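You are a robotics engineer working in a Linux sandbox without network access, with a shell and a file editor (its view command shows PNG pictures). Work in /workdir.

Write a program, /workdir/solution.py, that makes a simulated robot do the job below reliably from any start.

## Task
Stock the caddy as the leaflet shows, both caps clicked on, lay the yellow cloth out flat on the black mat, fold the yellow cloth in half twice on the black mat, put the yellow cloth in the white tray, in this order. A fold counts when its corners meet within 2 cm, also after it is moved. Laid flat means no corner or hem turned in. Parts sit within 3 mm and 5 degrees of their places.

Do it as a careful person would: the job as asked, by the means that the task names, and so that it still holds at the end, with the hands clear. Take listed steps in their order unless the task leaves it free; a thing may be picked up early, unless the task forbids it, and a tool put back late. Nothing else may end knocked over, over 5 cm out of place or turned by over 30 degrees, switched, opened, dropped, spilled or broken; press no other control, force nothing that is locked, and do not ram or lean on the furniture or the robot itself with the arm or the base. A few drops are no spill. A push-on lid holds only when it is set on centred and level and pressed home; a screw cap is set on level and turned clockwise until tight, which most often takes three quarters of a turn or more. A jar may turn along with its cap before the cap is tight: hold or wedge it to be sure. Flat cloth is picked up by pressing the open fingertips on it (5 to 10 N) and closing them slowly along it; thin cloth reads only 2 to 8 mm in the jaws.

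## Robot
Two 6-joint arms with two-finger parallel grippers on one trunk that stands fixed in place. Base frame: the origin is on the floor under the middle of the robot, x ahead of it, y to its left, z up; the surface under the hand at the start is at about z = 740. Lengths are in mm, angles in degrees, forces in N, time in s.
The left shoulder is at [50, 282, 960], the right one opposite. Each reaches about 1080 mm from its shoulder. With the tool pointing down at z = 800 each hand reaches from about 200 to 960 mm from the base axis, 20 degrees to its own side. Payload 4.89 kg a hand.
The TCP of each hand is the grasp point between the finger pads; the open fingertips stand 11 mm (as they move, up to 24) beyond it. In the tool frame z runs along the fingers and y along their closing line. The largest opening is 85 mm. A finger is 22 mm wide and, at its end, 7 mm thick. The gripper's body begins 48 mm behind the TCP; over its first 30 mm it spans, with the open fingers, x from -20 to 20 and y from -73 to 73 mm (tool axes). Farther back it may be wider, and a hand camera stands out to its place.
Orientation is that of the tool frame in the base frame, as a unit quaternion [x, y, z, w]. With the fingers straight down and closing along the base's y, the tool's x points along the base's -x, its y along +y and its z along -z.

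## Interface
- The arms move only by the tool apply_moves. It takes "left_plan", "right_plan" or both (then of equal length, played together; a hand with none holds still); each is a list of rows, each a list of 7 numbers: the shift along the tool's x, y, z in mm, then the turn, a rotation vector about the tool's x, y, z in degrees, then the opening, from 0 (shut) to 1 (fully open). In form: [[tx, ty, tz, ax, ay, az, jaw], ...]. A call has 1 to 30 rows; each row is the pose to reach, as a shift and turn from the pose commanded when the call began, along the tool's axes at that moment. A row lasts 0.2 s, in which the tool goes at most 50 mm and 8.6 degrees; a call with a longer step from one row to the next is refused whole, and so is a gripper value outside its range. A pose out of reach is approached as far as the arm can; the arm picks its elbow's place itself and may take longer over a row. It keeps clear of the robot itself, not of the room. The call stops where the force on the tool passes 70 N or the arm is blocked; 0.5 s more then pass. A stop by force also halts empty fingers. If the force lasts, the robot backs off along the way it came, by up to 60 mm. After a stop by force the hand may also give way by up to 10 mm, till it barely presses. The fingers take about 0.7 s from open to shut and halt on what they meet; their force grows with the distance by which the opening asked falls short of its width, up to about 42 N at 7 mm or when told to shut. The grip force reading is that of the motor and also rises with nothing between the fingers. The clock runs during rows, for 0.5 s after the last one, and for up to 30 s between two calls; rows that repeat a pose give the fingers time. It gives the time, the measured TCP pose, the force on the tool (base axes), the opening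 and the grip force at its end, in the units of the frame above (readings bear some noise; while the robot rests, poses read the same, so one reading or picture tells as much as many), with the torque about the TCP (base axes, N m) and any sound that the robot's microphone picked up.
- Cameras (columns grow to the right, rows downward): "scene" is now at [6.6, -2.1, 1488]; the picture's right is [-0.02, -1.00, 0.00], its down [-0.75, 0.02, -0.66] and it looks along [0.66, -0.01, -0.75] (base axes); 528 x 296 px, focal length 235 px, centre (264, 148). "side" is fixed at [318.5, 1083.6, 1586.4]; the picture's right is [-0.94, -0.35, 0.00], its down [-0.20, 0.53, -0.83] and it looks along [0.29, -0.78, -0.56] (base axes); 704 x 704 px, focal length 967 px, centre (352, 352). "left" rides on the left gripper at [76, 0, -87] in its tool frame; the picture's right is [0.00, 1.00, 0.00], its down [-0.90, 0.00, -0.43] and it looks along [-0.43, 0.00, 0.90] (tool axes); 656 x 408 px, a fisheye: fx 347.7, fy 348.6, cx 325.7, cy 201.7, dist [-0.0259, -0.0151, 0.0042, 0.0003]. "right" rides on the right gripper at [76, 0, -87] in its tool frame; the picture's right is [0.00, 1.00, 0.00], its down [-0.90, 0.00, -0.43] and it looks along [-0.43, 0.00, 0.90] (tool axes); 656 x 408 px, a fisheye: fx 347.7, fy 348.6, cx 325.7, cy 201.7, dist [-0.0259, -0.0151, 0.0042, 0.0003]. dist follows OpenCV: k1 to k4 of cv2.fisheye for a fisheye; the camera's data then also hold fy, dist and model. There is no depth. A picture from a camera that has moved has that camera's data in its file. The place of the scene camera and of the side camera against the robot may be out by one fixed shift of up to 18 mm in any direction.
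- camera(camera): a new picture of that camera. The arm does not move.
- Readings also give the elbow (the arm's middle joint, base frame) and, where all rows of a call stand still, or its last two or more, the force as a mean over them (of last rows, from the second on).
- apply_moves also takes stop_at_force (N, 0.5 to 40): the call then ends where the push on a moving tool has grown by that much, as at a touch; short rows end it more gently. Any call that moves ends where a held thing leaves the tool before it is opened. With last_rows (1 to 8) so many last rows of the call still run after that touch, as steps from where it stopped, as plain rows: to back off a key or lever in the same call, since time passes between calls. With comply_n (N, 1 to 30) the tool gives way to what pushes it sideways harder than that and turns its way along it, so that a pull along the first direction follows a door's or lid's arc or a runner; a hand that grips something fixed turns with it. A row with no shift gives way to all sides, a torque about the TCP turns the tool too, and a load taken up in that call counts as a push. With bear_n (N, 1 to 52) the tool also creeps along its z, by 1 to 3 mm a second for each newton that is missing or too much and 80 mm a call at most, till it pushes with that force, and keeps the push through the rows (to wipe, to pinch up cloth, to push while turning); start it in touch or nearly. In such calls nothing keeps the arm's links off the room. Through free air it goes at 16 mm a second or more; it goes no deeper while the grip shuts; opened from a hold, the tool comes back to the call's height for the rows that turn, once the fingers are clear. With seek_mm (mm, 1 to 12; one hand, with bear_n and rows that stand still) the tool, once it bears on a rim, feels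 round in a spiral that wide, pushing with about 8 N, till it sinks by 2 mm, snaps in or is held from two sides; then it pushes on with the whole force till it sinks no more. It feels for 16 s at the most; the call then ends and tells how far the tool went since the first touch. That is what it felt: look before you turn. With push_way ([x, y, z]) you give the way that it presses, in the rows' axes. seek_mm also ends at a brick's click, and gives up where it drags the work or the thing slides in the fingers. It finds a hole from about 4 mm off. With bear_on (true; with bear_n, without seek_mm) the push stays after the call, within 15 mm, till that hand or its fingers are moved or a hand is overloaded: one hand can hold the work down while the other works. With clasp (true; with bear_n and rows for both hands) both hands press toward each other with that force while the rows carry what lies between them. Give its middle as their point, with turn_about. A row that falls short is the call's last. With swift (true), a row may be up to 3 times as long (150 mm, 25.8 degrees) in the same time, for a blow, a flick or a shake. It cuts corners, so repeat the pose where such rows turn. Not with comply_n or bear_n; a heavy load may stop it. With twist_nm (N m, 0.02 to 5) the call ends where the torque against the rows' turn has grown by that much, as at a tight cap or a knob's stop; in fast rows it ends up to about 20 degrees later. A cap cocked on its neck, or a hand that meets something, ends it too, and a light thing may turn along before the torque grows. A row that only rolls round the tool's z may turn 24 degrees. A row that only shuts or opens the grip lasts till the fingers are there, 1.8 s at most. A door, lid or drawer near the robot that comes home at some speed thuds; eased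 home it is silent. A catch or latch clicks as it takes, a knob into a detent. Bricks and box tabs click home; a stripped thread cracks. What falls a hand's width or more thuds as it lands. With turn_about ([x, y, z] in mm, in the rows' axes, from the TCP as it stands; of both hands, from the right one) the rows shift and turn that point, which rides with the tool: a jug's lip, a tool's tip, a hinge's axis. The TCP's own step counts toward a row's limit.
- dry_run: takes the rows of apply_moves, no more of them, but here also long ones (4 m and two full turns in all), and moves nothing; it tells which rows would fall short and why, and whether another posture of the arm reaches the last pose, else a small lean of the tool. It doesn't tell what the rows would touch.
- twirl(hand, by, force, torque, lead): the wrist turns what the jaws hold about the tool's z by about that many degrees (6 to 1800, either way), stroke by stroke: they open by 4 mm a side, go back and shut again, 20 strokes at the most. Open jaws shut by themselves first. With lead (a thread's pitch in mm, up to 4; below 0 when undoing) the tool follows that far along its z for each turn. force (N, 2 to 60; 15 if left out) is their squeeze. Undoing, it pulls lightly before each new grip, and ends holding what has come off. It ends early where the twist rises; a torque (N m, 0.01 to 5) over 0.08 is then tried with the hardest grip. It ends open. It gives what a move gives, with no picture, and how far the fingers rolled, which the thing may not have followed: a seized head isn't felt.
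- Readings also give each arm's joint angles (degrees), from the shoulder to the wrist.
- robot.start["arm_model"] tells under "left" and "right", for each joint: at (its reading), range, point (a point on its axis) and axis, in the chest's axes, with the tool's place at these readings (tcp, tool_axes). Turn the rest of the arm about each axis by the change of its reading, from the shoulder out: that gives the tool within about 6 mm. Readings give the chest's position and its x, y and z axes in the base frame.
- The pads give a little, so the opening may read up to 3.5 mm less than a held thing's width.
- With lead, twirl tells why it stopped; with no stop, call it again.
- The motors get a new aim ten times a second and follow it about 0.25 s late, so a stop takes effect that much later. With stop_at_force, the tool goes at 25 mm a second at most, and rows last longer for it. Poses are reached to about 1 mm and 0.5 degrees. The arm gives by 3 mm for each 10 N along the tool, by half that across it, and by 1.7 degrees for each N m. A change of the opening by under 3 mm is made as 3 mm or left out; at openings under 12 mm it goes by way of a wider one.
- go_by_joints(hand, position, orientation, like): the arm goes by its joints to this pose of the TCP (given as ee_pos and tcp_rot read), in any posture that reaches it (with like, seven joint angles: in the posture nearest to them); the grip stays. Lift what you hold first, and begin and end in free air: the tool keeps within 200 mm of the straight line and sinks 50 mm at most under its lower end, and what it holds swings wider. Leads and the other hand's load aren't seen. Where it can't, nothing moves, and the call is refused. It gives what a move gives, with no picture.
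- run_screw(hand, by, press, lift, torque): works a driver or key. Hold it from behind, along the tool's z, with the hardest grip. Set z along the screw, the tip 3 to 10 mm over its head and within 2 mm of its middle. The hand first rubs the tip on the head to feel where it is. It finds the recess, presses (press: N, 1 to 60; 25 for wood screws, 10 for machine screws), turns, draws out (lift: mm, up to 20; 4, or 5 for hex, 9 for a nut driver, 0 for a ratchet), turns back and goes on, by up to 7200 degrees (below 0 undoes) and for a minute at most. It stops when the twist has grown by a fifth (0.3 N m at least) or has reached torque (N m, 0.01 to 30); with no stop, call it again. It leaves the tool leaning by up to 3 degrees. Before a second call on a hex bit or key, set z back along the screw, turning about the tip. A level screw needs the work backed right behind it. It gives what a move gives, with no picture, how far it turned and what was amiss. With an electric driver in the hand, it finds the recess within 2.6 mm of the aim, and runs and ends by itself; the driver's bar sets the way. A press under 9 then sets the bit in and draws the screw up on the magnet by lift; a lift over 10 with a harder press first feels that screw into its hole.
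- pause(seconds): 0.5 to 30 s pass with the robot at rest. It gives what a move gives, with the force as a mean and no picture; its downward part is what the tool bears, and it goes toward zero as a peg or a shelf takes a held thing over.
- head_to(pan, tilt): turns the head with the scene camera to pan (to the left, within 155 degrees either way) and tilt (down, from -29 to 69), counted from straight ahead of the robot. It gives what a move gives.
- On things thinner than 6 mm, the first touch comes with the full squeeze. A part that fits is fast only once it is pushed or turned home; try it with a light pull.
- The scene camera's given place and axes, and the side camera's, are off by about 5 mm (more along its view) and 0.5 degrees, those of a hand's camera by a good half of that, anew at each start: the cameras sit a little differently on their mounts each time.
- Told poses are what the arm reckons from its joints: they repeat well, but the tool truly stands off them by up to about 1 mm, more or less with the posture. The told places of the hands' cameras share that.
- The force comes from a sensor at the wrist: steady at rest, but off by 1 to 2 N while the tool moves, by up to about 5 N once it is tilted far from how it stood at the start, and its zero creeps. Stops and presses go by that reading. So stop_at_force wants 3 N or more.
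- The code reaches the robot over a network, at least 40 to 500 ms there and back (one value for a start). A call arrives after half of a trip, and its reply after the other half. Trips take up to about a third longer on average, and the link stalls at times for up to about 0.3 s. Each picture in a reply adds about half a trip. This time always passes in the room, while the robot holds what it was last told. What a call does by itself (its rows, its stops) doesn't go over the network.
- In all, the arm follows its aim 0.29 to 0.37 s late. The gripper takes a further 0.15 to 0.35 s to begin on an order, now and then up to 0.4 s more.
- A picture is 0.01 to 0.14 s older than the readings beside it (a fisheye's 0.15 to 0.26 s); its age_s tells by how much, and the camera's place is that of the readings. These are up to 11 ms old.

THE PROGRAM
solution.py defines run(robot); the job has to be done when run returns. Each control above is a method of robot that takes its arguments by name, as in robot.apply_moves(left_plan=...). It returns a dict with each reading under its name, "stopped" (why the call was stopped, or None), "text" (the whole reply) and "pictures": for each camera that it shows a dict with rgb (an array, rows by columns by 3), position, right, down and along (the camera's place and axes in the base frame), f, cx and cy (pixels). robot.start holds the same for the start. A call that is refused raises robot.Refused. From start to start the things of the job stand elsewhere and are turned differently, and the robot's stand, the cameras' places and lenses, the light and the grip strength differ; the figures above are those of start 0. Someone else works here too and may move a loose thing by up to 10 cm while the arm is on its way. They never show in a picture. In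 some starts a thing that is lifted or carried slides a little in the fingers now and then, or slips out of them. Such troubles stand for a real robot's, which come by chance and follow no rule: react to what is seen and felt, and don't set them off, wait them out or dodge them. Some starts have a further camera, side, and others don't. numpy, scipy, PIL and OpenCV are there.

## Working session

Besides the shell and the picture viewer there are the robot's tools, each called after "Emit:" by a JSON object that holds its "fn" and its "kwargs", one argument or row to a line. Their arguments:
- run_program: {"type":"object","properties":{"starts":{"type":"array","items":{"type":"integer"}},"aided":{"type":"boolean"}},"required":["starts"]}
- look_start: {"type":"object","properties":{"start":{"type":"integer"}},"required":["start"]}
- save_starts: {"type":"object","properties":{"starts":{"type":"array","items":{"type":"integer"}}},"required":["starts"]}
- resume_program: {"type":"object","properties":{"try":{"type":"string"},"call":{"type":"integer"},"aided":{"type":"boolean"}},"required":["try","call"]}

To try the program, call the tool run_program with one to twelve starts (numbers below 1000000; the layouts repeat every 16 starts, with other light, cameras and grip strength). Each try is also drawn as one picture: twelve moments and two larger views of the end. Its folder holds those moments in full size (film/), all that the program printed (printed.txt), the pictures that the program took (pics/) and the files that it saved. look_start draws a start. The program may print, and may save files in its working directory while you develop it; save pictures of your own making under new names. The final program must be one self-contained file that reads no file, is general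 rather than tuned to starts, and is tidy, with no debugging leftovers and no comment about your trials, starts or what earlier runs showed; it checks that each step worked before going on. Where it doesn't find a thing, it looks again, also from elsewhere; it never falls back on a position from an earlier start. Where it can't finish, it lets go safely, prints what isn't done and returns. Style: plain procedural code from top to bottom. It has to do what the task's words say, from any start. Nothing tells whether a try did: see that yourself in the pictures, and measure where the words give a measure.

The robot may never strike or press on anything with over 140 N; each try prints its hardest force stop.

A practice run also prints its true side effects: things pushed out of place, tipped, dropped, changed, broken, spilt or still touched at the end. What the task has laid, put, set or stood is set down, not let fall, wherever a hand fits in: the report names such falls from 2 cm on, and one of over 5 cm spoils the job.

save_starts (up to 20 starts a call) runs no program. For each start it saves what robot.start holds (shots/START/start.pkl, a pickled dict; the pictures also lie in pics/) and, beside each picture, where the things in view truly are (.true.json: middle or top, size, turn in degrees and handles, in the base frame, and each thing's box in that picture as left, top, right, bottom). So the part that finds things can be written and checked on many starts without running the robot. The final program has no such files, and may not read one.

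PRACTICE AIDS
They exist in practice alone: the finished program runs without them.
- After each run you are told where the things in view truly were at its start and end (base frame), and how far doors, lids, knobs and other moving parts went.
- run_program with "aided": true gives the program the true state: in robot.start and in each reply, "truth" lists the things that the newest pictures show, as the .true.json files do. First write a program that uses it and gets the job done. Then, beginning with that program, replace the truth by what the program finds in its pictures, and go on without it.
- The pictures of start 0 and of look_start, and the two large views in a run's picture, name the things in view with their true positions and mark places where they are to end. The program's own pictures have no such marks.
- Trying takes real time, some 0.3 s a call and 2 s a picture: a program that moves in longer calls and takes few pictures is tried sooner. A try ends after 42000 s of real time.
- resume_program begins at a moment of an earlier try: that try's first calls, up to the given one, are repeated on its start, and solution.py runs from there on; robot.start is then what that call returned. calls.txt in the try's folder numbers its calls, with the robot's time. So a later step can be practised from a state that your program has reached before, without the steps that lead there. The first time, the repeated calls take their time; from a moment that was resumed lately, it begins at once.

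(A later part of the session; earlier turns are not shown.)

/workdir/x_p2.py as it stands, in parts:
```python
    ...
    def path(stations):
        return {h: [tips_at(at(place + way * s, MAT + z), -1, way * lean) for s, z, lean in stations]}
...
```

Emit:
{"fn": "run_program", "kwargs": {
  "starts": [1036,1037,1038,1039,1040,1041,1042,1043,1044,1045,1046,1047]
}}

```text
start 1036: the program ran to its end; ended at 860 s after 416 calls; force stops 0; side effects: none; picture: runs/174_start1036/film.png
truly, at the start (base frame, mm): cleaning caddy middle [772.0, 423.0, 756.0], turned -150.0 degrees; screen spray middle [655.0, 368.0, 792.0], turned -106.0 degrees; dusting brush middle [443.0, 408.0, 787.0], turned 29.0 degrees; swab tube middle [428.0, 331.0, 773.0], turned -173.0 degrees; spray cap middle [544.0, 409.0, 754.0], turned -91.0 degrees; swab tube top middle [552.0, 459.0, 750.0], turned 160.0 degrees; yellow cloth middle [827.0, -258.0, 762.0], its own corners [[810.0, -275.0, 741.0], [918.0, -250.0, 742.0], [744.0, -300.0, 756.0], [725.0, -297.0, 741.0]], 17% lying open; black mat top [621.0, 53.0, 742.0], turned -87.0 degrees; white tray top [568.0, -315.0, 744.0], turned -87.0 degrees; white tray middle [568.0, -315.0, 752.0], turned -87.0 degrees
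truly, at the end (base frame, mm): cleaning caddy middle [864.0, 416.0, 756.0], turned -151.0 degrees; screen spray middle [905.0, 439.0, 797.0], turned -107.0 degrees; dusting brush middle [862.0, 415.0, 793.0], turned 37.0 degrees; swab tube middle [824.0, 393.0, 779.0], turned -177.0 degrees; spray cap middle [905.0, 439.0, 840.0], turned -121.0 degrees; swab tube top middle [824.0, 393.0, 813.0], turned 160.0 degrees; yellow cloth middle [575.0, -319.0, 748.0], its own corners [[502.0, -254.0, 745.0], [504.0, -253.0, 748.0], [500.0, -251.0, 751.0], [497.0, -258.0, 753.0]], 26% lying open; black mat top [621.0, 53.0, 742.0], turned -87.0 degrees; white tray top [568.0, -315.0, 744.0], turned -87.0 degrees; battery packet middle [527.0, -497.0, 748.0], turned 6.0 degrees; white tray middle [568.0, -315.0, 752.0], turned -87.0 degrees; bit packet middle [647.0, -491.0, 748.0], turned -1.0 degrees; teal kit box right front ear middle [503.0, -680.0, 741.0], turned to -0.0 degrees (shut 90.0, open 0.0); teal kit box inner wall middle [628.0, -616.0, 741.0], turned to -0.0 degrees (shut 90.0, open 0.0); teal kit box wall top middle [629.0, -645.0, 741.0], turned to -0.0 degrees (shut 90.0, open 0.0); teal kit box front wall middle [630.0, -674.0, 741.0], turned to -0.0 degrees (shut 90.0, open 0.0)
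truly, parts that move: teal kit box right front ear turns from 90 (shut) to 0 (open) degrees: -0 at the start, -0 to -0 on the way, -0 at the end; teal kit box inner wall turns from 90 (shut) to 0 (open) degrees: -0 at the start, -0 to -0 on the way, -0 at the end; teal kit box wall top turns from 90 (shut) to 0 (open) degrees: -0 at the start, -0 to -0 on the way, -0 at the end; teal kit box front wall turns from 90 (shut) to 0 (open) degrees: -0 at the start, -0 to -0 on the way, -0 at the end; teal kit box left front ear turns from 90 (shut) to 0 (open) degrees: -0 at the start, -0 to -0 on the way, -0 at the end
Done.

start 1037: the program ran to its end; ended at 1702 s after 718 calls; force stops 1, the hardest at 95 N; side effects: none; picture: runs/174_start1037/film.png
truly, at the start (base frame, mm): cleaning caddy middle [632.0, 345.0, 756.0], turned -159.0 degrees; screen spray middle [446.0, 381.0, 792.0], turned 48.0 degrees; dusting brush middle [457.0, 293.0, 787.0], turned -67.0 degrees; swab tube middle [377.0, 400.0, 773.0], turned -48.0 degrees; spray cap middle [508.0, 278.0, 754.0], turned -163.0 degrees; swab tube top middle [502.0, 353.0, 750.0], turned 119.0 degrees; yellow cloth middle [763.0, -336.0, 758.0], its own corners [[743.0, -331.0, 741.0], [867.0, -298.0, 742.0], [777.0, -389.0, 743.0], [666.0, -419.0, 741.0]], 25% lying open; black mat top [602.0, -15.0, 742.0], turned -90.0 degrees; white tray top [530.0, -380.0, 744.0], turned -90.0 degrees; white tray middle [530.0, -380.0, 752.0], turned -90.0 degrees; bit packet middle [598.0, -560.0, 748.0], turned -4.0 degrees; pick tin middle [693.0, -561.0, 748.0], turned -90.0 degrees; battery packet middle [478.0, -559.0, 748.0], turned 3.0 degrees
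truly, at the end (base frame, mm): cleaning caddy middle [632.0, 345.0, 756.0], turned -159.0 degrees; screen spray middle [676.0, 362.0, 797.0], turned 28.0 degrees; dusting brush middle [630.0, 344.0, 793.0], turned -62.0 degrees; swab tube middle [588.0, 329.0, 779.0], turned -47.0 degrees; spray cap middle [676.0, 362.0, 840.0], turned -163.0 degrees; swab tube top middle [588.0, 329.0, 813.0], turned 119.0 degrees; yellow cloth middle [536.0, -375.0, 749.0], its own corners [[465.0, -306.0, 751.0], [468.0, -298.0, 752.0], [470.0, -305.0, 748.0], [463.0, -308.0, 745.0]], 26% lying open; black mat top [602.0, -15.0, 742.0], turned -90.0 degrees; white tray top [528.0, -367.0, 744.0], turned -90.0 degrees; white tray middle [528.0, -367.0, 752.0], turned -90.0 degrees; battery packet middle [478.0, -559.0, 748.0], turned 3.0 degrees; bit packet middle [598.0, -560.0, 748.0], turned -4.0 degrees; teal kit box inner wall middle [573.0, -684.0, 741.0], turned to -0.0 degrees (shut 90.0, open 0.0); pick tin middle [693.0, -561.0, 748.0], turned -90.0 degrees; teal kit box right front ear middle [444.0, -741.0, 741.0], turned to -0.0 degrees (shut 90.0, open 0.0); teal kit box wall top middle [572.0, -713.0, 741.0], turned to -0.0 degrees (shut 90.0, open 0.0)
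truly, parts that move: teal kit box inner wall turns from 90 (shut) to 0 (open) degrees: -0 at the start, -0 to -0 on the way, -0 at the end; teal kit box right front ear turns from 90 (shut) to 0 (open) degrees: -0 at the start, -0 to -0 on the way, -0 at the end; teal kit box wall top turns from 90 (shut) to 0 (open) degrees: -0 at the start, -0 to -0 on the way, -0 at the end; teal kit box left front ear turns from 90 (shut) to 0 (open) degrees: -0 at the start, -0 to -0 on the way, -0 at the end; teal kit box front wall turns from 90 (shut) to 0 (open) degrees: -0 at the start, -0 to -0 on the way, -0 at the end
Done.

start 1038: the program ran to its end; ended at 914 s after 387 calls; force stops 0; side effects: none; picture: runs/174_start1038/film.png
truly, at the start (base frame, mm): cleaning caddy middle [775.0, 217.0, 757.0], turned 93.0 degrees; screen spray middle [610.0, 330.0, 792.0], turned 144.0 degrees; dusting brush middle [677.0, 277.0, 787.0], turned -35.0 degrees; swab tube middle [703.0, 333.0, 773.0], turned -41.0 degrees; spray cap middle [567.0, 251.0, 754.0], turned 165.0 degrees; swab tube top middle [557.0, 370.0, 750.0], turned 129.0 degrees; yellow cloth middle [826.0, -423.0, 762.0], its own corners [[796.0, -440.0, 744.0], [894.0, -421.0, 742.0], [773.0, -426.0, 756.0], [731.0, -474.0, 741.0]], 23% lying open; black mat top [674.0, -55.0, 742.0], turned -97.0 degrees; white tray top [562.0, -409.0, 744.0], turned -97.0 degrees; white tray middle [562.0, -409.0, 752.0], turned -97.0 degrees; battery packet middle [491.0, -582.0, 748.0], turned -4.0 degrees; bit packet middle [610.0, -596.0, 748.0], turned -11.0 degrees
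truly, at the end (base frame, mm): cleaning caddy middle [775.0, 217.0, 757.0], turned 93.0 degrees; screen spray middle [778.0, 171.0, 800.0], turned 144.0 degrees; dusting brush middle [775.0, 220.0, 794.0], turned -36.0 degrees; swab tube middle [773.0, 264.0, 780.0], turned -39.0 degrees; spray cap middle [778.0, 172.0, 842.0], turned 166.0 degrees; swab tube top middle [773.0, 265.0, 813.0], turned 136.0 degrees; yellow cloth middle [569.0, -414.0, 748.0], its own corners [[508.0, -334.0, 747.0], [509.0, -333.0, 749.0], [507.0, -335.0, 750.0], [507.0, -338.0, 746.0]], 26% lying open; black mat top [674.0, -55.0, 742.0], turned -97.0 degrees; white tray top [562.0, -409.0, 744.0], turned -97.0 degrees; white tray middle [562.0, -409.0, 752.0], turned -97.0 degrees; battery packet middle [491.0, -582.0, 748.0], turned -4.0 degrees; bit packet middle [610.0, -596.0, 748.0], turned -11.0 degrees; teal kit box inner wall middle [571.0, -716.0, 741.0], turned to -0.0 degrees (shut 90.0, open 0.0); pick tin middle [705.0, -608.0, 748.0], turned -97.0 degrees; teal kit box right front ear middle [437.0, -760.0, 741.0], turned to -0.0 degrees (shut 90.0, open 0.0); teal kit box wall top middle [568.0, -745.0, 741.0], turned to -0.0 degrees (shut 90.0, open 0.0)
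truly, parts that move: teal kit box inner wall turns from 90 (shut) to 0 (open) degrees: -0 at the start, -0 to -0 on the way, -0 at the end; teal kit box right front ear turns from 90 (shut) to 0 (open) degrees: -0 at the start, -0 to -0 on the way, -0 at the end; teal kit box wall top turns from 90 (shut) to 0 (open) degrees: -0 at the start, -0 to -0 on the way, -0 at the end; teal kit box left front ear turns from 90 (shut) to 0 (open) degrees: -0 at the start, -0 to -0 on the way, -0 at the end; teal kit box front wall turns from 90 (shut) to 0 (open) degrees: -0 at the start, -0 to -0 on the way, -0 at the end
Done.

start 1039: the program ran to its end; ended at 1051 s after 432 calls; force stops 0; side effects: none; picture: runs/174_start1039/film.png
truly, at the start (base frame, mm): cleaning caddy middle [550.0, 444.0, 756.0], turned -81.0 degrees; screen spray middle [352.0, 342.0, 792.0], turned -21.0 degrees; dusting brush middle [625.0, 437.0, 787.0], turned -32.0 degrees; swab tube middle [418.0, 347.0, 773.0], turned 76.0 degrees; spray cap middle [478.0, 422.0, 754.0], turned 66.0 degrees; swab tube top middle [388.0, 451.0, 750.0], turned -26.0 degrees; yellow cloth middle [877.0, -245.0, 762.0], its own corners [[864.0, -262.0, 742.0], [975.0, -243.0, 742.0], [850.0, -294.0, 756.0], [776.0, -287.0, 741.0]], 19% lying open; black mat top [599.0, 79.0, 742.0], turned -84.0 degrees; white tray top [567.0, -291.0, 744.0], turned -84.0 degrees; white tray middle [567.0, -291.0, 752.0], turned -84.0 degrees; battery packet middle [535.0, -475.0, 748.0], turned 9.0 degrees; bit packet middle [655.0, -463.0, 748.0], turned 2.0 degrees; pick tin middle [749.0, -453.0, 748.0], turned -84.0 degrees; leaflet middle [942.0, 180.0, 873.0], turned -82.0 degrees
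truly, at the end (base frame, mm): cleaning caddy middle [550.0, 444.0, 756.0], turned -81.0 degrees; screen spray middle [544.0, 489.0, 797.0], turned -61.0 degrees; dusting brush middle [550.0, 442.0, 793.0], turned -97.0 degrees; swab tube middle [558.0, 398.0, 779.0], turned 75.0 degrees; spray cap middle [544.0, 489.0, 840.0], turned 58.0 degrees; swab tube top middle [558.0, 398.0, 813.0], turned -25.0 degrees; yellow cloth middle [577.0, -299.0, 749.0], its own corners [[503.0, -226.0, 750.0], [508.0, -233.0, 757.0], [501.0, -236.0, 745.0], [504.0, -234.0, 748.0]], 27% lying open; black mat top [599.0, 79.0, 742.0], turned -84.0 degrees; white tray top [567.0, -291.0, 744.0], turned -84.0 degrees; battery packet middle [535.0, -475.0, 748.0], turned 9.0 degrees; white tray middle [567.0, -291.0, 752.0], turned -84.0 degrees; bit packet middle [655.0, -463.0, 748.0], turned 2.0 degrees; teal kit box right front ear middle [521.0, -660.0, 741.0], turned to -0.0 degrees (shut 90.0, open 0.0); teal kit box inner wall middle [642.0, -589.0, 741.0], turned to -0.0 degrees (shut 90.0, open 0.0); teal kit box wall top middle [645.0, -617.0, 741.0], turned to -0.0 degrees (shut 90.0, open 0.0); teal kit box front wall middle [648.0, -647.0, 741.0], turned to -0.0 degrees (shut 90.0, open 0.0)
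truly, parts that move: teal kit box right front ear turns from 90 (shut) to 0 (open) degrees: -0 at the start, -0 to -0 on the way, -0 at the end; teal kit box inner wall turns from 90 (shut) to 0 (open) degrees: -0 at the start, -0 to -0 on the way, -0 at the end; teal kit box wall top turns from 90 (shut) to 0 (open) degrees: -0 at the start, -0 to -0 on the way, -0 at the end; teal kit box front wall turns from 90 (shut) to 0 (open) degrees: -0 at the start, -0 to -0 on the way, -0 at the end; teal kit box left front ear turns from 90 (shut) to 0 (open) degrees: -0 at the start, -0 to -0 on the way, -0 at the end
Done.

start 1040: the program ran to its end; ended at 933 s after 396 calls; force stops 0; side effects: none; picture: runs/174_start1040/film.png
truly, at the start (base frame, mm): cleaning caddy middle [785.0, 333.0, 756.0], turned 168.0 degrees; screen spray middle [548.0, 345.0, 792.0], turned -125.0 degrees; dusting brush middle [615.0, 270.0, 787.0], turned -102.0 degrees; swab tube middle [493.0, 355.0, 773.0], turned 165.0 degrees; spray cap middle [620.0, 320.0, 754.0], turned 44.0 degrees; swab tube top middle [571.0, 399.0, 750.0], turned -161.0 degrees; yellow cloth middle [924.0, -416.0, 759.0], its own corners [[915.0, -433.0, 741.0], [1016.0, -378.0, 741.0], [949.0, -462.0, 773.0], [812.0, -466.0, 741.0]], 23% lying open; black mat top [683.0, -21.0, 742.0], turned -91.0 degrees; white tray top [604.0, -384.0, 744.0], turned -91.0 degrees; white tray middle [604.0, -384.0, 752.0], turned -91.0 degrees; battery packet middle [549.0, -563.0, 748.0], turned 2.0 degrees; bit packet middle [669.0, -566.0, 748.0], turned -5.0 degrees; pick tin middle [764.0, -568.0, 748.0], turned -91.0 degrees
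truly, at the end (base frame, mm): cleaning caddy middle [786.0, 333.0, 756.0], turned 168.0 degrees; screen spray middle [832.0, 324.0, 798.0], turned -125.0 degrees; dusting brush middle [784.0, 334.0, 793.0], turned -47.0 degrees; swab tube middle [741.0, 343.0, 779.0], turned 166.0 degrees; spray cap middle [832.0, 324.0, 840.0], turned 36.0 degrees; swab tube top middle [741.0, 343.0, 813.0], turned -159.0 degrees; yellow cloth middle [612.0, -391.0, 749.0], its own corners [[547.0, -317.0, 745.0], [550.0, -318.0, 748.0], [548.0, -313.0, 751.0], [546.0, -319.0, 756.0]], 26% lying open; black mat top [683.0, -21.0, 742.0], turned -91.0 degrees; white tray top [604.0, -384.0, 744.0], turned -91.0 degrees; battery packet middle [549.0, -563.0, 748.0], turned 2.0 degrees; white tray middle [604.0, -384.0, 752.0], turned -91.0 degrees; bit packet middle [669.0, -566.0, 748.0], turned -5.0 degrees; teal kit box right front ear middle [512.0, -744.0, 741.0], turned to -0.0 degrees (shut 90.0, open 0.0); teal kit box inner wall middle [641.0, -689.0, 741.0], turned to -0.0 degrees (shut 90.0, open 0.0); teal kit box wall top middle [641.0, -718.0, 741.0], turned to -0.0 degrees (shut 90.0, open 0.0); pick tin middle [764.0, -568.0, 748.0], turned -91.0 degrees
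truly, parts that move: teal kit box right front ear turns from 90 (shut) to 0 (open) degrees: -0 at the start, -0 to -0 on the way, -0 at the end; teal kit box inner wall turns from 90 (shut) to 0 (open) degrees: -0 at the start, -0 to -0 on the way, -0 at the end; teal kit box wall top turns from 90 (shut) to 0 (open) degrees: -0 at the start, -0 to -0 on the way, -0 at the end; teal kit box left front ear turns from 90 (shut) to 0 (open) degrees: -0 at the start, -0 to -0 on the way, -0 at the end; teal kit box front wall turns from 90 (shut) to 0 (open) degrees: -0 at the start, -0 to -0 on the way, -0 at the end
Done.

start 1041: the program ran to its end; ended at 912 s after 375 calls; force stops 0; side effects: none; picture: runs/174_start1041/film.png
truly, at the start (base frame, mm): cleaning caddy middle [785.0, 301.0, 756.0], turned 97.0 degrees; screen spray middle [609.0, 378.0, 792.0], turned -163.0 degrees; dusting brush middle [498.0, 273.0, 787.0], turned -13.0 degrees; swab tube middle [697.0, 299.0, 773.0], turned -139.0 degrees; spray cap middle [516.0, 366.0, 754.0], turned -176.0 degrees; swab tube top middle [608.0, 277.0, 750.0], turned -98.0 degrees; yellow cloth middle [972.0, -387.0, 757.0], its own corners [[955.0, -403.0, 741.0], [1066.0, -358.0, 741.0], [1033.0, -310.0, 741.0], [826.0, -426.0, 741.0]], 32% lying open; black mat top [704.0, -37.0, 742.0], turned -88.0 degrees; white tray top [649.0, -404.0, 744.0], turned -88.0 degrees; white tray middle [649.0, -404.0, 752.0], turned -88.0 degrees; battery packet middle [606.0, -586.0, 748.0], turned 5.0 degrees; bit packet middle [726.0, -581.0, 748.0], turned -2.0 degrees; pick tin middle [821.0, -578.0, 748.0], turned -88.0 degrees
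truly, at the end (base frame, mm): cleaning caddy middle [785.0, 301.0, 756.0], turned 97.0 degrees; screen spray middle [792.0, 255.0, 797.0], turned -163.0 degrees; dusting brush middle [785.0, 303.0, 793.0], turned -13.0 degrees; swab tube middle [780.0, 347.0, 779.0], turned -140.0 degrees; spray cap middle [792.0, 255.0, 840.0], turned 180.0 degrees; swab tube top middle [780.0, 347.0, 813.0], turned -98.0 degrees; yellow cloth middle [656.0, -414.0, 748.0], its own corners [[584.0, -348.0, 747.0], [584.0, -349.0, 745.0], [586.0, -344.0, 754.0], [588.0, -339.0, 749.0]], 27% lying open; black mat top [704.0, -37.0, 742.0], turned -88.0 degrees; white tray top [649.0, -404.0, 744.0], turned -88.0 degrees; white tray middle [649.0, -404.0, 752.0], turned -88.0 degrees; battery packet middle [606.0, -586.0, 748.0], turned 5.0 degrees; bit packet middle [726.0, -581.0, 748.0], turned -2.0 degrees; teal kit box right front ear middle [581.0, -770.0, 741.0], turned to -0.0 degrees (shut 90.0, open 0.0)
truly, parts that move: teal kit box right front ear turns from 90 (shut) to 0 (open) degrees: -0 at the start, -0 to -0 on the way, -0 at the end; teal kit box inner wall turns from 90 (shut) to 0 (open) degrees: -0 at the start, -0 to -0 on the way, -0 at the end; teal kit box front wall turns from 90 (shut) to 0 (open) degrees: -0 at the start, -0 to -0 on the way, -0 at the end; teal kit box wall top turns from 90 (shut) to 0 (open) degrees: -0 at the start, -0 to -0 on the way, -0 at the end; teal kit box left front ear turns from 90 (shut) to 0 (open) degrees: -0 at the start, -0 to -0 on the way, -0 at the end
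Done.

start 1042: the program ran to its end; ended at 1000 s after 403 calls; force stops 0; side effects: none; picture: runs/174_start1042/film.png
truly, at the start (base frame, mm): cleaning caddy middle [677.0, 258.0, 758.0], turned 86.0 degrees; screen spray middle [513.0, 321.0, 792.0], turned 173.0 degrees; dusting brush middle [488.0, 430.0, 787.0], turned -172.0 degrees; swab tube middle [534.0, 393.0, 773.0], turned 75.0 degrees; spray cap middle [438.0, 427.0, 754.0], turned 144.0 degrees; swab tube top middle [859.0, 337.0, 750.0], turned -33.0 degrees; yellow cloth middle [823.0, -295.0, 760.0], its own corners [[805.0, -305.0, 741.0], [910.0, -273.0, 742.0], [814.0, -351.0, 761.0], [718.0, -346.0, 741.0]], 20% lying open; black mat top [618.0, -2.0, 742.0], turned -94.0 degrees; white tray top [523.0, -361.0, 744.0], turned -94.0 degrees; white tray middle [523.0, -361.0, 752.0], turned -94.0 degrees; bit packet middle [581.0, -545.0, 748.0], turned -8.0 degrees; battery packet middle [461.0, -537.0, 748.0], turned -1.0 degrees; pick tin middle [676.0, -552.0, 748.0], turned -94.0 degrees
truly, at the end (base frame, mm): cleaning caddy middle [677.0, 258.0, 758.0], turned 86.0 degrees; screen spray middle [674.0, 212.0, 800.0], turned 169.0 degrees; dusting brush middle [677.0, 260.0, 794.0], turned 113.0 degrees; swab tube middle [680.0, 304.0, 780.0], turned 75.0 degrees; spray cap middle [675.0, 213.0, 843.0], turned 144.0 degrees; swab tube top middle [680.0, 305.0, 813.0], turned -33.0 degrees; yellow cloth middle [529.0, -366.0, 748.0], its own corners [[468.0, -287.0, 745.0], [468.0, -288.0, 747.0], [470.0, -284.0, 748.0], [470.0, -288.0, 750.0]], 26% lying open; black mat top [618.0, -2.0, 742.0], turned -94.0 degrees; white tray top [523.0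, -361.0, 744.0], turned -94.0 degrees; battery packet middle [461.0, -537.0, 748.0], turned -1.0 degrees; white tray middle [523.0, -361.0, 752.0], turned -94.0 degrees; bit packet middle [581.0, -545.0, 748.0], turned -8.0 degrees; teal kit box inner wall middle [547.0, -667.0, 741.0], turned to -0.0 degrees (shut 90.0, open 0.0); pick tin middle [676.0, -552.0, 748.0], turned -94.0 degrees; teal kit box right front ear middle [416.0, -717.0, 741.0], turned to -0.0 degrees (shut 90.0, open 0.0); teal kit box wall top middle [545.0, -696.0, 741.0], turned to -0.0 degrees (shut 90.0, open 0.0)
truly, parts that move: teal kit box inner wall turns from 90 (shut) to 0 (open) degrees: -0 at the start, -0 to -0 on the way, -0 at the end; teal kit box right front ear turns from 90 (shut) to 0 (open) degrees: -0 at the start, -0 to -0 on the way, -0 at the end; teal kit box wall top turns from 90 (shut) to 0 (open) degrees: -0 at the start, -0 to -0 on the way, -0 at the end; teal kit box left front ear turns from 90 (shut) to 0 (open) degrees: -0 at the start, -0 to -0 on the way, -0 at the end; teal kit box front wall turns from 90 (shut) to 0 (open) degrees: -0 at the start, -0 to -0 on the way, -0 at the end
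Done.

start 1043: the program ran to its end; ended at 895 s after 367 calls; force stops 0; side effects: none; picture: runs/174_start1043/film.png
truly, at the start (base frame, mm): cleaning caddy middle [652.0, 300.0, 757.0], turned -166.0 degrees; screen spray middle [610.0, 388.0, 792.0], turned 44.0 degrees; dusting brush middle [839.0, 375.0, 787.0], turned -45.0 degrees; swab tube middle [518.0, 348.0, 773.0], turned -36.0 degrees; spray cap middle [454.0, 295.0, 754.0], turned -43.0 degrees; swab tube top middle [647.0, 449.0, 750.0], turned 175.0 degrees; yellow cloth middle [899.0, -352.0, 759.0], its own corners [[884.0, -367.0, 741.0], [1001.0, -331.0, 742.0], [897.0, -388.0, 775.0], [792.0, -400.0, 741.0]], 21% lying open; black mat top [683.0, 35.0, 742.0], turned -83.0 degrees; white tray top [658.0, -336.0, 744.0], turned -83.0 degrees; white tray middle [658.0, -336.0, 752.0], turned -83.0 degrees; battery packet middle [630.0, -520.0, 748.0], turned 10.0 degrees; bit packet middle [749.0, -506.0, 748.0], turned 3.0 degrees; leaflet middle [1022.0, 154.0, 873.0], turned -81.0 degrees; pick tin middle [843.0, -494.0, 748.0], turned -83.0 degrees
truly, at the end (base frame, mm): cleaning caddy middle [652.0, 300.0, 757.0], turned -166.0 degrees; screen spray middle [699.0, 313.0, 799.0], turned 44.0 degrees; dusting brush middle [651.0, 301.0, 794.0], turned -45.0 degrees; swab tube middle [608.0, 289.0, 781.0], turned -36.0 degrees; spray cap middle [699.0, 315.0, 841.0], turned -43.0 degrees; swab tube top middle [607.0, 290.0, 814.0], turned 175.0 degrees; yellow cloth middle [666.0, -339.0, 748.0], its own corners [[590.0, -277.0, 746.0], [591.0, -279.0, 751.0], [591.0, -272.0, 749.0], [590.0, -276.0, 748.0]], 26% lying open; black mat top [683.0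, 35.0, 742.0], turned -83.0 degrees; white tray top [658.0, -336.0, 744.0], turned -83.0 degrees; battery packet middle [630.0, -520.0, 748.0], turned 10.0 degrees; white tray middle [658.0, -336.0, 752.0], turned -83.0 degrees; bit packet middle [749.0, -506.0, 748.0], turned 3.0 degrees; teal kit box right front ear middle [620.0, -705.0, 741.0], turned to -0.0 degrees (shut 90.0, open 0.0); teal kit box inner wall middle [739.0, -632.0, 741.0], turned to -0.0 degrees (shut 90.0, open 0.0)
truly, parts that move: teal kit box right front ear turns from 90 (shut) to 0 (open) degrees: -0 at the start, -0 to -0 on the way, -0 at the end; teal kit box inner wall turns from 90 (shut) to 0 (open) degrees: -0 at the start, -0 to -0 on the way, -0 at the end; teal kit box front wall turns from 90 (shut) to 0 (open) degrees: -0 at the start, -0 to -0 on the way, -0 at the end; teal kit box wall top turns from 90 (shut) to 0 (open) degrees: -0 at the start, -0 to -0 on the way, -0 at the end; teal kit box left front ear turns from 90 (shut) to 0 (open) degrees: -0 at the start, -0 to -0 on the way, -0 at the end
Done.

start 1044: the program ran to its end; ended at 1005 s after 472 calls; force stops 0; side effects: none; picture: runs/174_start1044/film.png
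truly, at the start (base frame, mm): cleaning caddy middle [605.0, 376.0, 756.0], turned -113.0 degrees; screen spray middle [434.0, 412.0, 792.0], turned 98.0 degrees; dusting brush middle [440.0, 339.0, 787.0], turned 55.0 degrees; swab tube middle [496.0, 359.0, 773.0], turned -36.0 degrees; spray cap middle [350.0, 437.0, 754.0], turned -151.0 degrees; swab tube top middle [504.0, 408.0, 750.0], turned -60.0 degrees; yellow cloth middle [838.0, -318.0, 760.0], its own corners [[835.0, -335.0, 741.0], [942.0, -280.0, 742.0], [858.0, -372.0, 768.0], [723.0, -353.0, 741.0]], 22% lying open; black mat top [584.0, 41.0, 742.0], turned -86.0 degrees; white tray top [540.0, -329.0, 744.0], turned -86.0 degrees; white tray middle [540.0, -329.0, 752.0], turned -86.0 degrees; battery packet middle [503.0, -512.0, 748.0], turned 7.0 degrees
truly, at the end (base frame, mm): cleaning caddy middle [605.0, 376.0, 756.0], turned -113.0 degrees; screen spray middle [624.0, 419.0, 797.0], turned 97.0 degrees; dusting brush middle [603.0, 374.0, 793.0], turned 69.0 degrees; swab tube middle [586.0, 332.0, 779.0], turned -37.0 degrees; spray cap middle [624.0, 419.0, 840.0], turned -154.0 degrees; swab tube top middle [586.0, 332.0, 813.0], turned -60.0 degrees; yellow cloth middle [546.0, -337.0, 750.0], its own corners [[479.0, -271.0, 748.0], [478.0, -273.0, 756.0], [478.0, -265.0, 760.0], [476.0, -272.0, 764.0]], 26% lying open; black mat top [584.0, 41.0, 742.0], turned -86.0 degrees; white tray top [540.0, -329.0, 744.0], turned -86.0 degrees; battery packet middle [503.0, -512.0, 748.0], turned 7.0 degrees; white tray middle [540.0, -329.0, 752.0], turned -86.0 degrees; bit packet middle [622.0, -503.0, 748.0], turned 0.0 degrees; teal kit box inner wall middle [606.0, -628.0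, 741.0], turned to -0.0 degrees (shut 90.0, open 0.0); teal kit box right front ear middle [483.0, -696.0, 741.0], turned to -0.0 degrees (shut 90.0, open 0.0); teal kit box wall top middle [608.0, -657.0, 741.0], turned to -0.0 degrees (shut 90.0, open 0.0); pick tin middle [717.0, -496.0, 748.0], turned -86.0 degrees
truly, parts that move: teal kit box inner wall turns from 90 (shut) to 0 (open) degrees: -0 at the start, -0 to -0 on the way, -0 at the end; teal kit box right front ear turns from 90 (shut) to 0 (open) degrees: -0 at the start, -0 to -0 on the way, -0 at the end; teal kit box wall top turns from 90 (shut) to 0 (open) degrees: -0 at the start, -0 to -0 on the way, -0 at the end; teal kit box left front ear turns from 90 (shut) to 0 (open) degrees: -0 at the start, -0 to -0 on the way, -0 at the end; teal kit box front wall turns from 90 (shut) to 0 (open) degrees: -0 at the start, -0 to -0 on the way, -0 at the end
Done.

start 1045: the program ran to its end; ended at 914 s after 405 calls; force stops 0; side effects: none; picture: runs/174_start1045/film.png
truly, at the start (base frame, mm): cleaning caddy middle [638.0, 447.0, 756.0], turned -91.0 degrees; screen spray middle [776.0, 437.0, 792.0], turned -93.0 degrees; dusting brush middle [450.0, 435.0, 787.0], turned 81.0 degrees; swab tube middle [708.0, 440.0, 773.0], turned 35.0 degrees; spray cap middle [514.0, 379.0, 754.0], turned -151.0 degrees; swab tube top middle [737.0, 530.0, 750.0], turned 170.0 degrees; yellow cloth middle [933.0, -240.0, 761.0], its own corners [[910.0, -261.0, 741.0], [1008.0, -211.0, 742.0], [933.0, -291.0, 778.0], [852.0, -307.0, 741.0]], 20% lying open; black mat top [654.0, 117.0, 742.0], turned -87.0 degrees; white tray top [607.0, -252.0, 744.0], turned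 -87.0 degrees; white tray middle [607.0, -252.0, 752.0], turned -87.0 degrees; bit packet middle [687.0, -427.0, 748.0], turned -1.0 degrees; pick tin middle [782.0, -421.0, 748.0], turned -87.0 degrees; battery packet middle [567.0, -434.0, 748.0], turned 6.0 degrees; teal kit box inner wall middle [670.0, -552.0, 741.0], turned to -0.0 degrees (shut 90.0, open 0.0); teal kit box wall top middle [672.0, -581.0, 741.0], turned to -0.0 degrees (shut 90.0, open 0.0)
truly, at the end (base frame, mm): cleaning caddy middle [638.0, 447.0, 756.0], turned -91.0 degrees; screen spray middle [640.0, 494.0, 797.0], turned -53.0 degrees; dusting brush middle [638.0, 444.0, 793.0], turned 80.0 degrees; swab tube middle [638.0, 400.0, 779.0], turned -34.0 degrees; spray cap middle [640.0, 494.0, 840.0], turned -151.0 degrees; swab tube top middle [638.0, 400.0, 813.0], turned 95.0 degrees; yellow cloth middle [616.0, -257.0, 748.0], its own corners [[546.0, -189.0, 746.0], [546.0, -189.0, 752.0], [546.0, -183.0, 752.0], [547.0, -188.0, 749.0]], 26% lying open; black mat top [654.0, 117.0, 742.0], turned -87.0 degrees; white tray top [607.0, -252.0, 744.0], turned -87.0 degrees; battery packet middle [567.0, -434.0, 748.0], turned 6.0 degrees; teal kit box right front ear middle [546.0, -618.0, 741.0], turned to -0.0 degrees (shut 90.0, open 0.0); bit packet middle [687.0, -427.0, 748.0], turned -1.0 degrees; white tray middle [607.0, -252.0, 752.0], turned -87.0 degrees; teal kit box inner wall middle [670.0, -552.0, 741.0], turned to -0.0 degrees (shut 90.0, open 0.0); teal kit box wall top middle [672.0, -581.0, 741.0], turned to -0.0 degrees (shut 90.0, open 0.0); teal kit box front wall middle [673.0, -610.0, 741.0], turned to -0.0 degrees (shut 90.0, open 0.0)
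truly, parts that move: teal kit box inner wall turns from 90 (shut) to 0 (open) degrees: -0 at the start, -0 to -0 on the way, -0 at the end; teal kit box wall top turns from 90 (shut) to 0 (open) degrees: -0 at the start, -0 to -0 on the way, -0 at the end; teal kit box right front ear turns from 90 (shut) to 0 (open) degrees: -0 at the start, -0 to -0 on the way, -0 at the end; teal kit box front wall turns from 90 (shut) to 0 (open) degrees: -0 at the start, -0 to -0 on the way, -0 at the end; teal kit box left front ear turns from 90 (shut) to 0 (open) degrees: -0 at the start, -0 to -0 on the way, -0 at the end
Done.

start 1046: the program ran to its end; ended at 810 s after 387 calls; force stops 0; side effects: none; picture: runs/174_start1046/film.png
truly, at the start (base frame, mm): cleaning caddy middle [575.0, 273.0, 758.0], turned 92.0 degrees; screen spray middle [444.0, 349.0, 792.0], turned -5.0 degrees; dusting brush middle [384.0, 336.0, 787.0], turned -24.0 degrees; swab tube middle [483.0, 403.0, 773.0], turned 154.0 degrees; spray cap middle [559.0, 406.0, 754.0], turned 136.0 degrees; swab tube top middle [789.0, 355.0, 750.0], turned 104.0 degrees; yellow cloth middle [755.0, -411.0, 769.0], its own corners [[744.0, -405.0, 741.0], [828.0, -366.0, 744.0], [693.0, -391.0, 748.0], [647.0, -396.0, 742.0]], 20% lying open; black mat top [558.0, -3.0, 742.0], turned -97.0 degrees; white tray top [445.0, -357.0, 744.0], turned -97.0 degrees; white tray middle [445.0, -357.0, 752.0], turned -97.0 degrees; pick tin middle [587.0, -555.0, 748.0], turned -97.0 degrees; bit packet middle [493.0, -544.0, 748.0], turned -11.0 degrees; battery packet middle [374.0, -529.0, 748.0], turned -4.0 degrees; leaflet middle [912.0, -9.0, 873.0], turned -99.0 degrees
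truly, at the end (base frame, mm): cleaning caddy middle [575.0, 273.0, 758.0], turned 92.0 degrees; screen spray middle [578.0, 226.0, 800.0], turned 45.0 degrees; dusting brush middle [575.0, 275.0, 794.0], turned -25.0 degrees; swab tube middle [574.0, 319.0, 780.0], turned 155.0 degrees; spray cap middle [578.0, 227.0, 843.0], turned 136.0 degrees; swab tube top middle [574.0, 320.0, 813.0], turned 107.0 degrees; yellow cloth middle [449.0, -362.0, 748.0], its own corners [[386.0, -286.0, 745.0], [390.0, -287.0, 759.0], [389.0, -279.0, 748.0], [385.0, -289.0, 748.0]], 27% lying open; black mat top [558.0, -3.0, 742.0], turned -97.0 degrees; white tray top [445.0, -357.0, 744.0], turned -97.0 degrees; white tray middle [445.0, -357.0, 752.0], turned -97.0 degrees; battery packet middle [374.0, -529.0, 748.0], turned -4.0 degrees; bit packet middle [493.0, -544.0, 748.0], turned -11.0 degrees; pick tin middle [587.0, -555.0, 748.0], turned -97.0 degrees; teal kit box inner wall middle [453.0, -664.0, 741.0], turned to -0.0 degrees (shut 90.0, open 0.0); teal kit box wall top middle [450.0, -692.0, 741.0], turned to -0.0 degrees (shut 90.0, open 0.0); teal kit box front wall middle [447.0, -721.0, 741.0], turned to -0.0 degrees (shut 90.0, open 0.0)
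truly, parts that move: teal kit box inner wall turns from 90 (shut) to 0 (open) degrees: -0 at the start, -0 to -0 on the way, -0 at the end; teal kit box wall top turns from 90 (shut) to 0 (open) degrees: -0 at the start, -0 to -0 on the way, -0 at the end; teal kit box front wall turns from 90 (shut) to 0 (open) degrees: -0 at the start, -0 to -0 on the way, -0 at the end; teal kit box left front ear turns from 90 (shut) to 0 (open) degrees: -0 at the start, -0 to -0 on the way, -0 at the end; teal kit box right front ear turns from 90 (shut) to 0 (open) degrees: -0 at the start, -0 to -0 on the way, -0 at the end
Done.

start 1047: the program ran to its end; ended at 976 s after 476 calls; force stops 0; side effects: none; picture: runs/174_start1047/film.png
truly, at the start (base frame, mm): cleaning caddy middle [762.0, 356.0, 756.0], turned -176.0 degrees; screen spray middle [602.0, 297.0, 792.0], turned -162.0 degrees; dusting brush middle [596.0, 376.0, 787.0], turned -50.0 degrees; swab tube middle [529.0, 302.0, 773.0], turned -17.0 degrees; spray cap middle [476.0, 247.0, 754.0], turned -140.0 degrees; swab tube top middle [539.0, 361.0, 750.0], turned 76.0 degrees; yellow cloth middle [883.0, -337.0, 763.0], its own corners [[873.0, -345.0, 741.0], [982.0, -318.0, 742.0], [879.0, -391.0, 774.0], [778.0, -367.0, 741.0]], 23% lying open; black mat top [697.0, -37.0, 742.0], turned -90.0 degrees; white tray top [626.0, -402.0, 744.0], turned -90.0 degrees; white tray middle [626.0, -402.0, 752.0], turned -90.0 degrees; bit packet middle [696.0, -582.0, 748.0], turned -4.0 degrees; battery packet middle [576.0, -582.0, 748.0], turned 3.0 degrees; pick tin middle [791.0, -583.0, 748.0], turned -90.0 degrees
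truly, at the end (base frame, mm): cleaning caddy middle [762.0, 356.0, 756.0], turned -176.0 degrees; screen spray middle [809.0, 359.0, 797.0], turned -121.0 degrees; dusting brush middle [760.0, 355.0, 793.0], turned -50.0 degrees; swab tube middle [715.0, 353.0, 779.0], turned -17.0 degrees; spray cap middle [809.0, 359.0, 840.0], turned -139.0 degrees; swab tube top middle [715.0, 353.0, 813.0], turned 77.0 degrees; yellow cloth middle [633.0, -407.0, 748.0], its own corners [[563.0, -336.0, 746.0], [564.0, -341.0, 745.0], [562.0, -337.0, 757.0], [568.0, -333.0, 756.0]], 26% lying open; black mat top [697.0, -37.0, 742.0], turned -90.0 degrees; white tray top [626.0, -402.0, 744.0], turned -90.0 degrees; white tray middle [626.0, -402.0, 752.0], turned -90.0 degrees; battery packet middle [576.0, -582.0, 748.0], turned 3.0 degrees; bit packet middle [696.0, -582.0, 748.0], turned -4.0 degrees; teal kit box right front ear middle [542.0, -764.0, 741.0], turned to -0.0 degrees (shut 90.0, open 0.0); teal kit box inner wall middle [670.0, -706.0, 741.0], turned to -0.0 degrees (shut 90.0, open 0.0)
truly, parts that move: teal kit box right front ear turns from 90 (shut) to 0 (open) degrees: -0 at the start, -0 to -0 on the way, -0 at the end; teal kit box inner wall turns from 90 (shut) to 0 (open) degrees: -0 at the start, -0 to -0 on the way, -0 at the end; teal kit box wall top turns from 90 (shut) to 0 (open) degrees: -0 at the start, -0 to -0 on the way, -0 at the end; teal kit box left front ear turns from 90 (shut) to 0 (open) degrees: -0 at the start, -0 to -0 on the way, -0 at the end; teal kit box front wall turns from 90 (shut) to 0 (open) degrees: -0 at the start, -0 to -0 on the way, -0 at the end
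Done.
```

```bash
cd /workdir; cat t34.py | head -40; python3 t34.py 174; cat stages.py; ls runs/174_start1037; grep -v "apply_moves$\|camera$" runs/174_start1037/calls.txt | head
```

```text
exec(open('audit.py').read().split("    print(st,")[0]+"""    print(st,' '.join('%d:%.2f'%s[:2]+('(%.0f|%.0f)'%(S.turned_in(s[2]),S.sides_of(S.quad_of(s[2])).min()) if s[1]>0.85 else '') for s in states))
""")
1036 214:0.16 324:1.04(3|292) 351:1.01(6|287) 369:0.52 384:0.51 402:0.26 417:0.28 435:0.27 459:0.26
1037 178:0.23 307:1.02(13|291) 330:1.02(7|290) 346:1.02(9|288) 367:1.01(4|288) 386:1.01(6|290) 404:0.52 418:0.51 440:0.26 456:0.27 480:0.25 495:0.20 504:0.20 625:1.02(4|292) 633:1.02(4|292) 641:1.02(4|292) 661:1.04(4|291) 684:1.01(6|280) 702:0.52 716:0.50 739:0.26 754:0.27 778:0.27
1038 189:0.26 277:1.01(10|287) 292:1.01(11|288) 300:1.01(11|288) 321:1.01(6|288) 339:1.00(8|286) 357:0.52 372:0.51 394:0.26 410:0.26 434:0.26
1039 208:0.18 261:0.45 356:1.02(4|291) 383:1.00(6|286) 405:0.51 420:0.51 442:0.26 458:0.26 482:0.26
1040 194:0.23 321:1.00(6|284) 349:0.98(6|284) 367:0.51 382:0.50 404:0.26 419:0.26 444:0.26
1041 215:0.32 303:1.02(3|287) 330:1.01(6|288) 348:0.52 363:0.50 381:0.26 397:0.26 421:0.27
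1042 237:0.20 324:1.02(4|287) 352:1.02(3|287) 370:0.52 384:0.51 406:0.27 422:0.27 446:0.26
1043 182:0.21 270:1.03(4|289) 299:1.00(8|287) 321:0.52 336:0.51 354:0.26 370:0.26 388:0.26 414:0.26
1044 183:0.22 406:1.01(6|285) 433:0.99(8|283) 451:0.51 465:0.50 483:0.26 498:0.27 522:0.25
1045 181:0.20 328:1.03(3|289) 356:1.00(5|289) 378:0.52 393:0.51 415:0.26 431:0.26 455:0.26
1046 196:0.26 306:1.01(5|286) 333:1.00(4|285) 355:0.52 370:0.51 392:0.26 408:0.26 432:0.26
1047 177:0.21 275:1.02(14|290) 301:1.01(10|284) 318:1.03(14|293) 335:1.03(17|292) 350:1.00(16|288) 366:1.03(13|292) 383:1.03(10|292) 391:1.03(10|292) 411:1.04(4|294) 435:1.00(4|285) 453:0.53 468:0.50 490:0.27 505:0.27 525:0.27
"""stages.py RUN starts: all top views after the cloth first lay open"""
exec(open('audit.py').read().replace('c-190,c+191,1.9)[:200,:200]','c-R,c+R+1,R/130)[:260,:260]').replace("c=(o.min(0)","R=185 if S.area_of(o)>0.33*290**2 else 110; c=(o.min(0)").replace("R=Rot","RR=Rot").replace("R.as_","RR.as_").split("    print(st,")[0]+"""    ims=[s[3] for s in states[-7:]]; ims+=[np.zeros_like(ims[0])]
    rows+= [np.hstack(ims[:4]),np.hstack(ims[4:])]
cv2.imwrite('v/audit.png',np.vstack(rows))
""")
calls.txt
film
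film.png
pics
printed.txt
solution.py
```

View /workdir/runs/174_start1037/film.png

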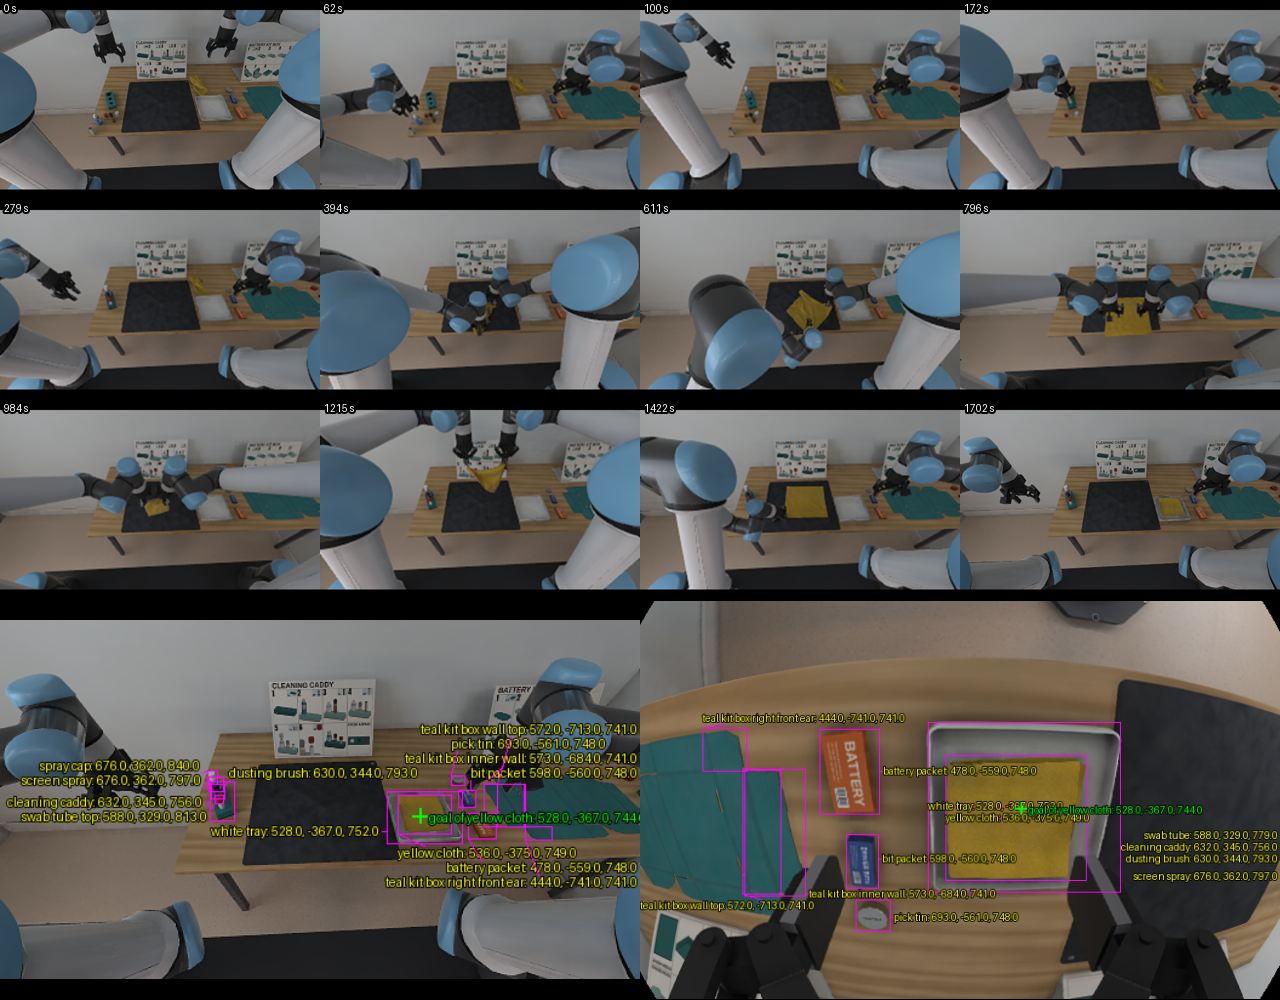

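```bash
cd /workdir && python3 - <<'EOF'
import glob,cv2,numpy as np,os,json
fs=[f for f in sorted(glob.glob('runs/174_start1037/pics/*.png')) if 452<=int(os.path.basename(f).split('_')[0])<=515]
print([os.path.basename(f) for f in fs])
ims=[]
for f in fs[:20]:
    im=cv2.resize(cv2.imread(f),(394,245)); cv2.putText(im,os.path.basename(f)[:-4],(4,16),0,0.55,(0,255,255),2); ims.append(im)
while len(ims)%4: ims.append(ims[0]*0)
cv2.imwrite('v/b1037.png',np.vstack([np.hstack(ims[i:i+4]) for i in range(0,len(ims),4)]))
EOF
awk '$2>960 && $2<1090' runs/174_start1037/calls.txt | awk '{printf "%s:%s:%s ",$1,$2,substr($4,1,3)}'
```

```text
['456_right.png', '458_right.png', '460_right.png', '462_right.png', '464_right.png', '472_left.png', '473_right.png', '480_right.png', '482_right.png', '484_right.png', '487_right.png', '495_right.png', '497_right.png', '500_right.png', '504_right.png', '506_right.png', '510_right.png']
409:962.5:app 410:962.9:cam 411:968.6:app 412:968.9:cam 413:972.0:app 414:974.6:app 415:978.9:app 416:981.1:app 417:984.2:app 418:989.6:app 419:989.9:cam 420:990.4:cam 421:995.5:app 422:998.1:app 423:1001.5:app 424:1002.8:app 425:1007.4:app 426:1011.7:app 427:1012.0:cam 428:1014.5:app 429:1014.9:cam 430:1018.3:app 431:1018.6:cam 432:1023.3:app 433:1025.9:app 434:1026.2:cam 435:1029.2:app 436:1031.0:app 437:1033.8:app 438:1036.1:app 439:1037.2:app 440:1040.7:app 441:1041.1:cam 442:1043.6:app 443:1044.0:cam 444:1047.5:app 445:1050.1:app 446:1050.5:cam 447:1053.0:app 448:1054.2:app 449:1057.2:app 450:1057.5:cam 451:1059.9:app 452:1060.3:cam 453:1061.9:app 454:1066.7:app 455:1069.2:app 456:1069.6:cam 457:1071.7:app 458:1073.2:app 459:1075.0:app 460:1076.1:app 461:1077.5:app 462:1080.2:app 463:1080.5:cam 464:1082.7:app 465:1084.3:app 466:1086.2:app 467:1087.4:app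 468:1088.8:app 
```

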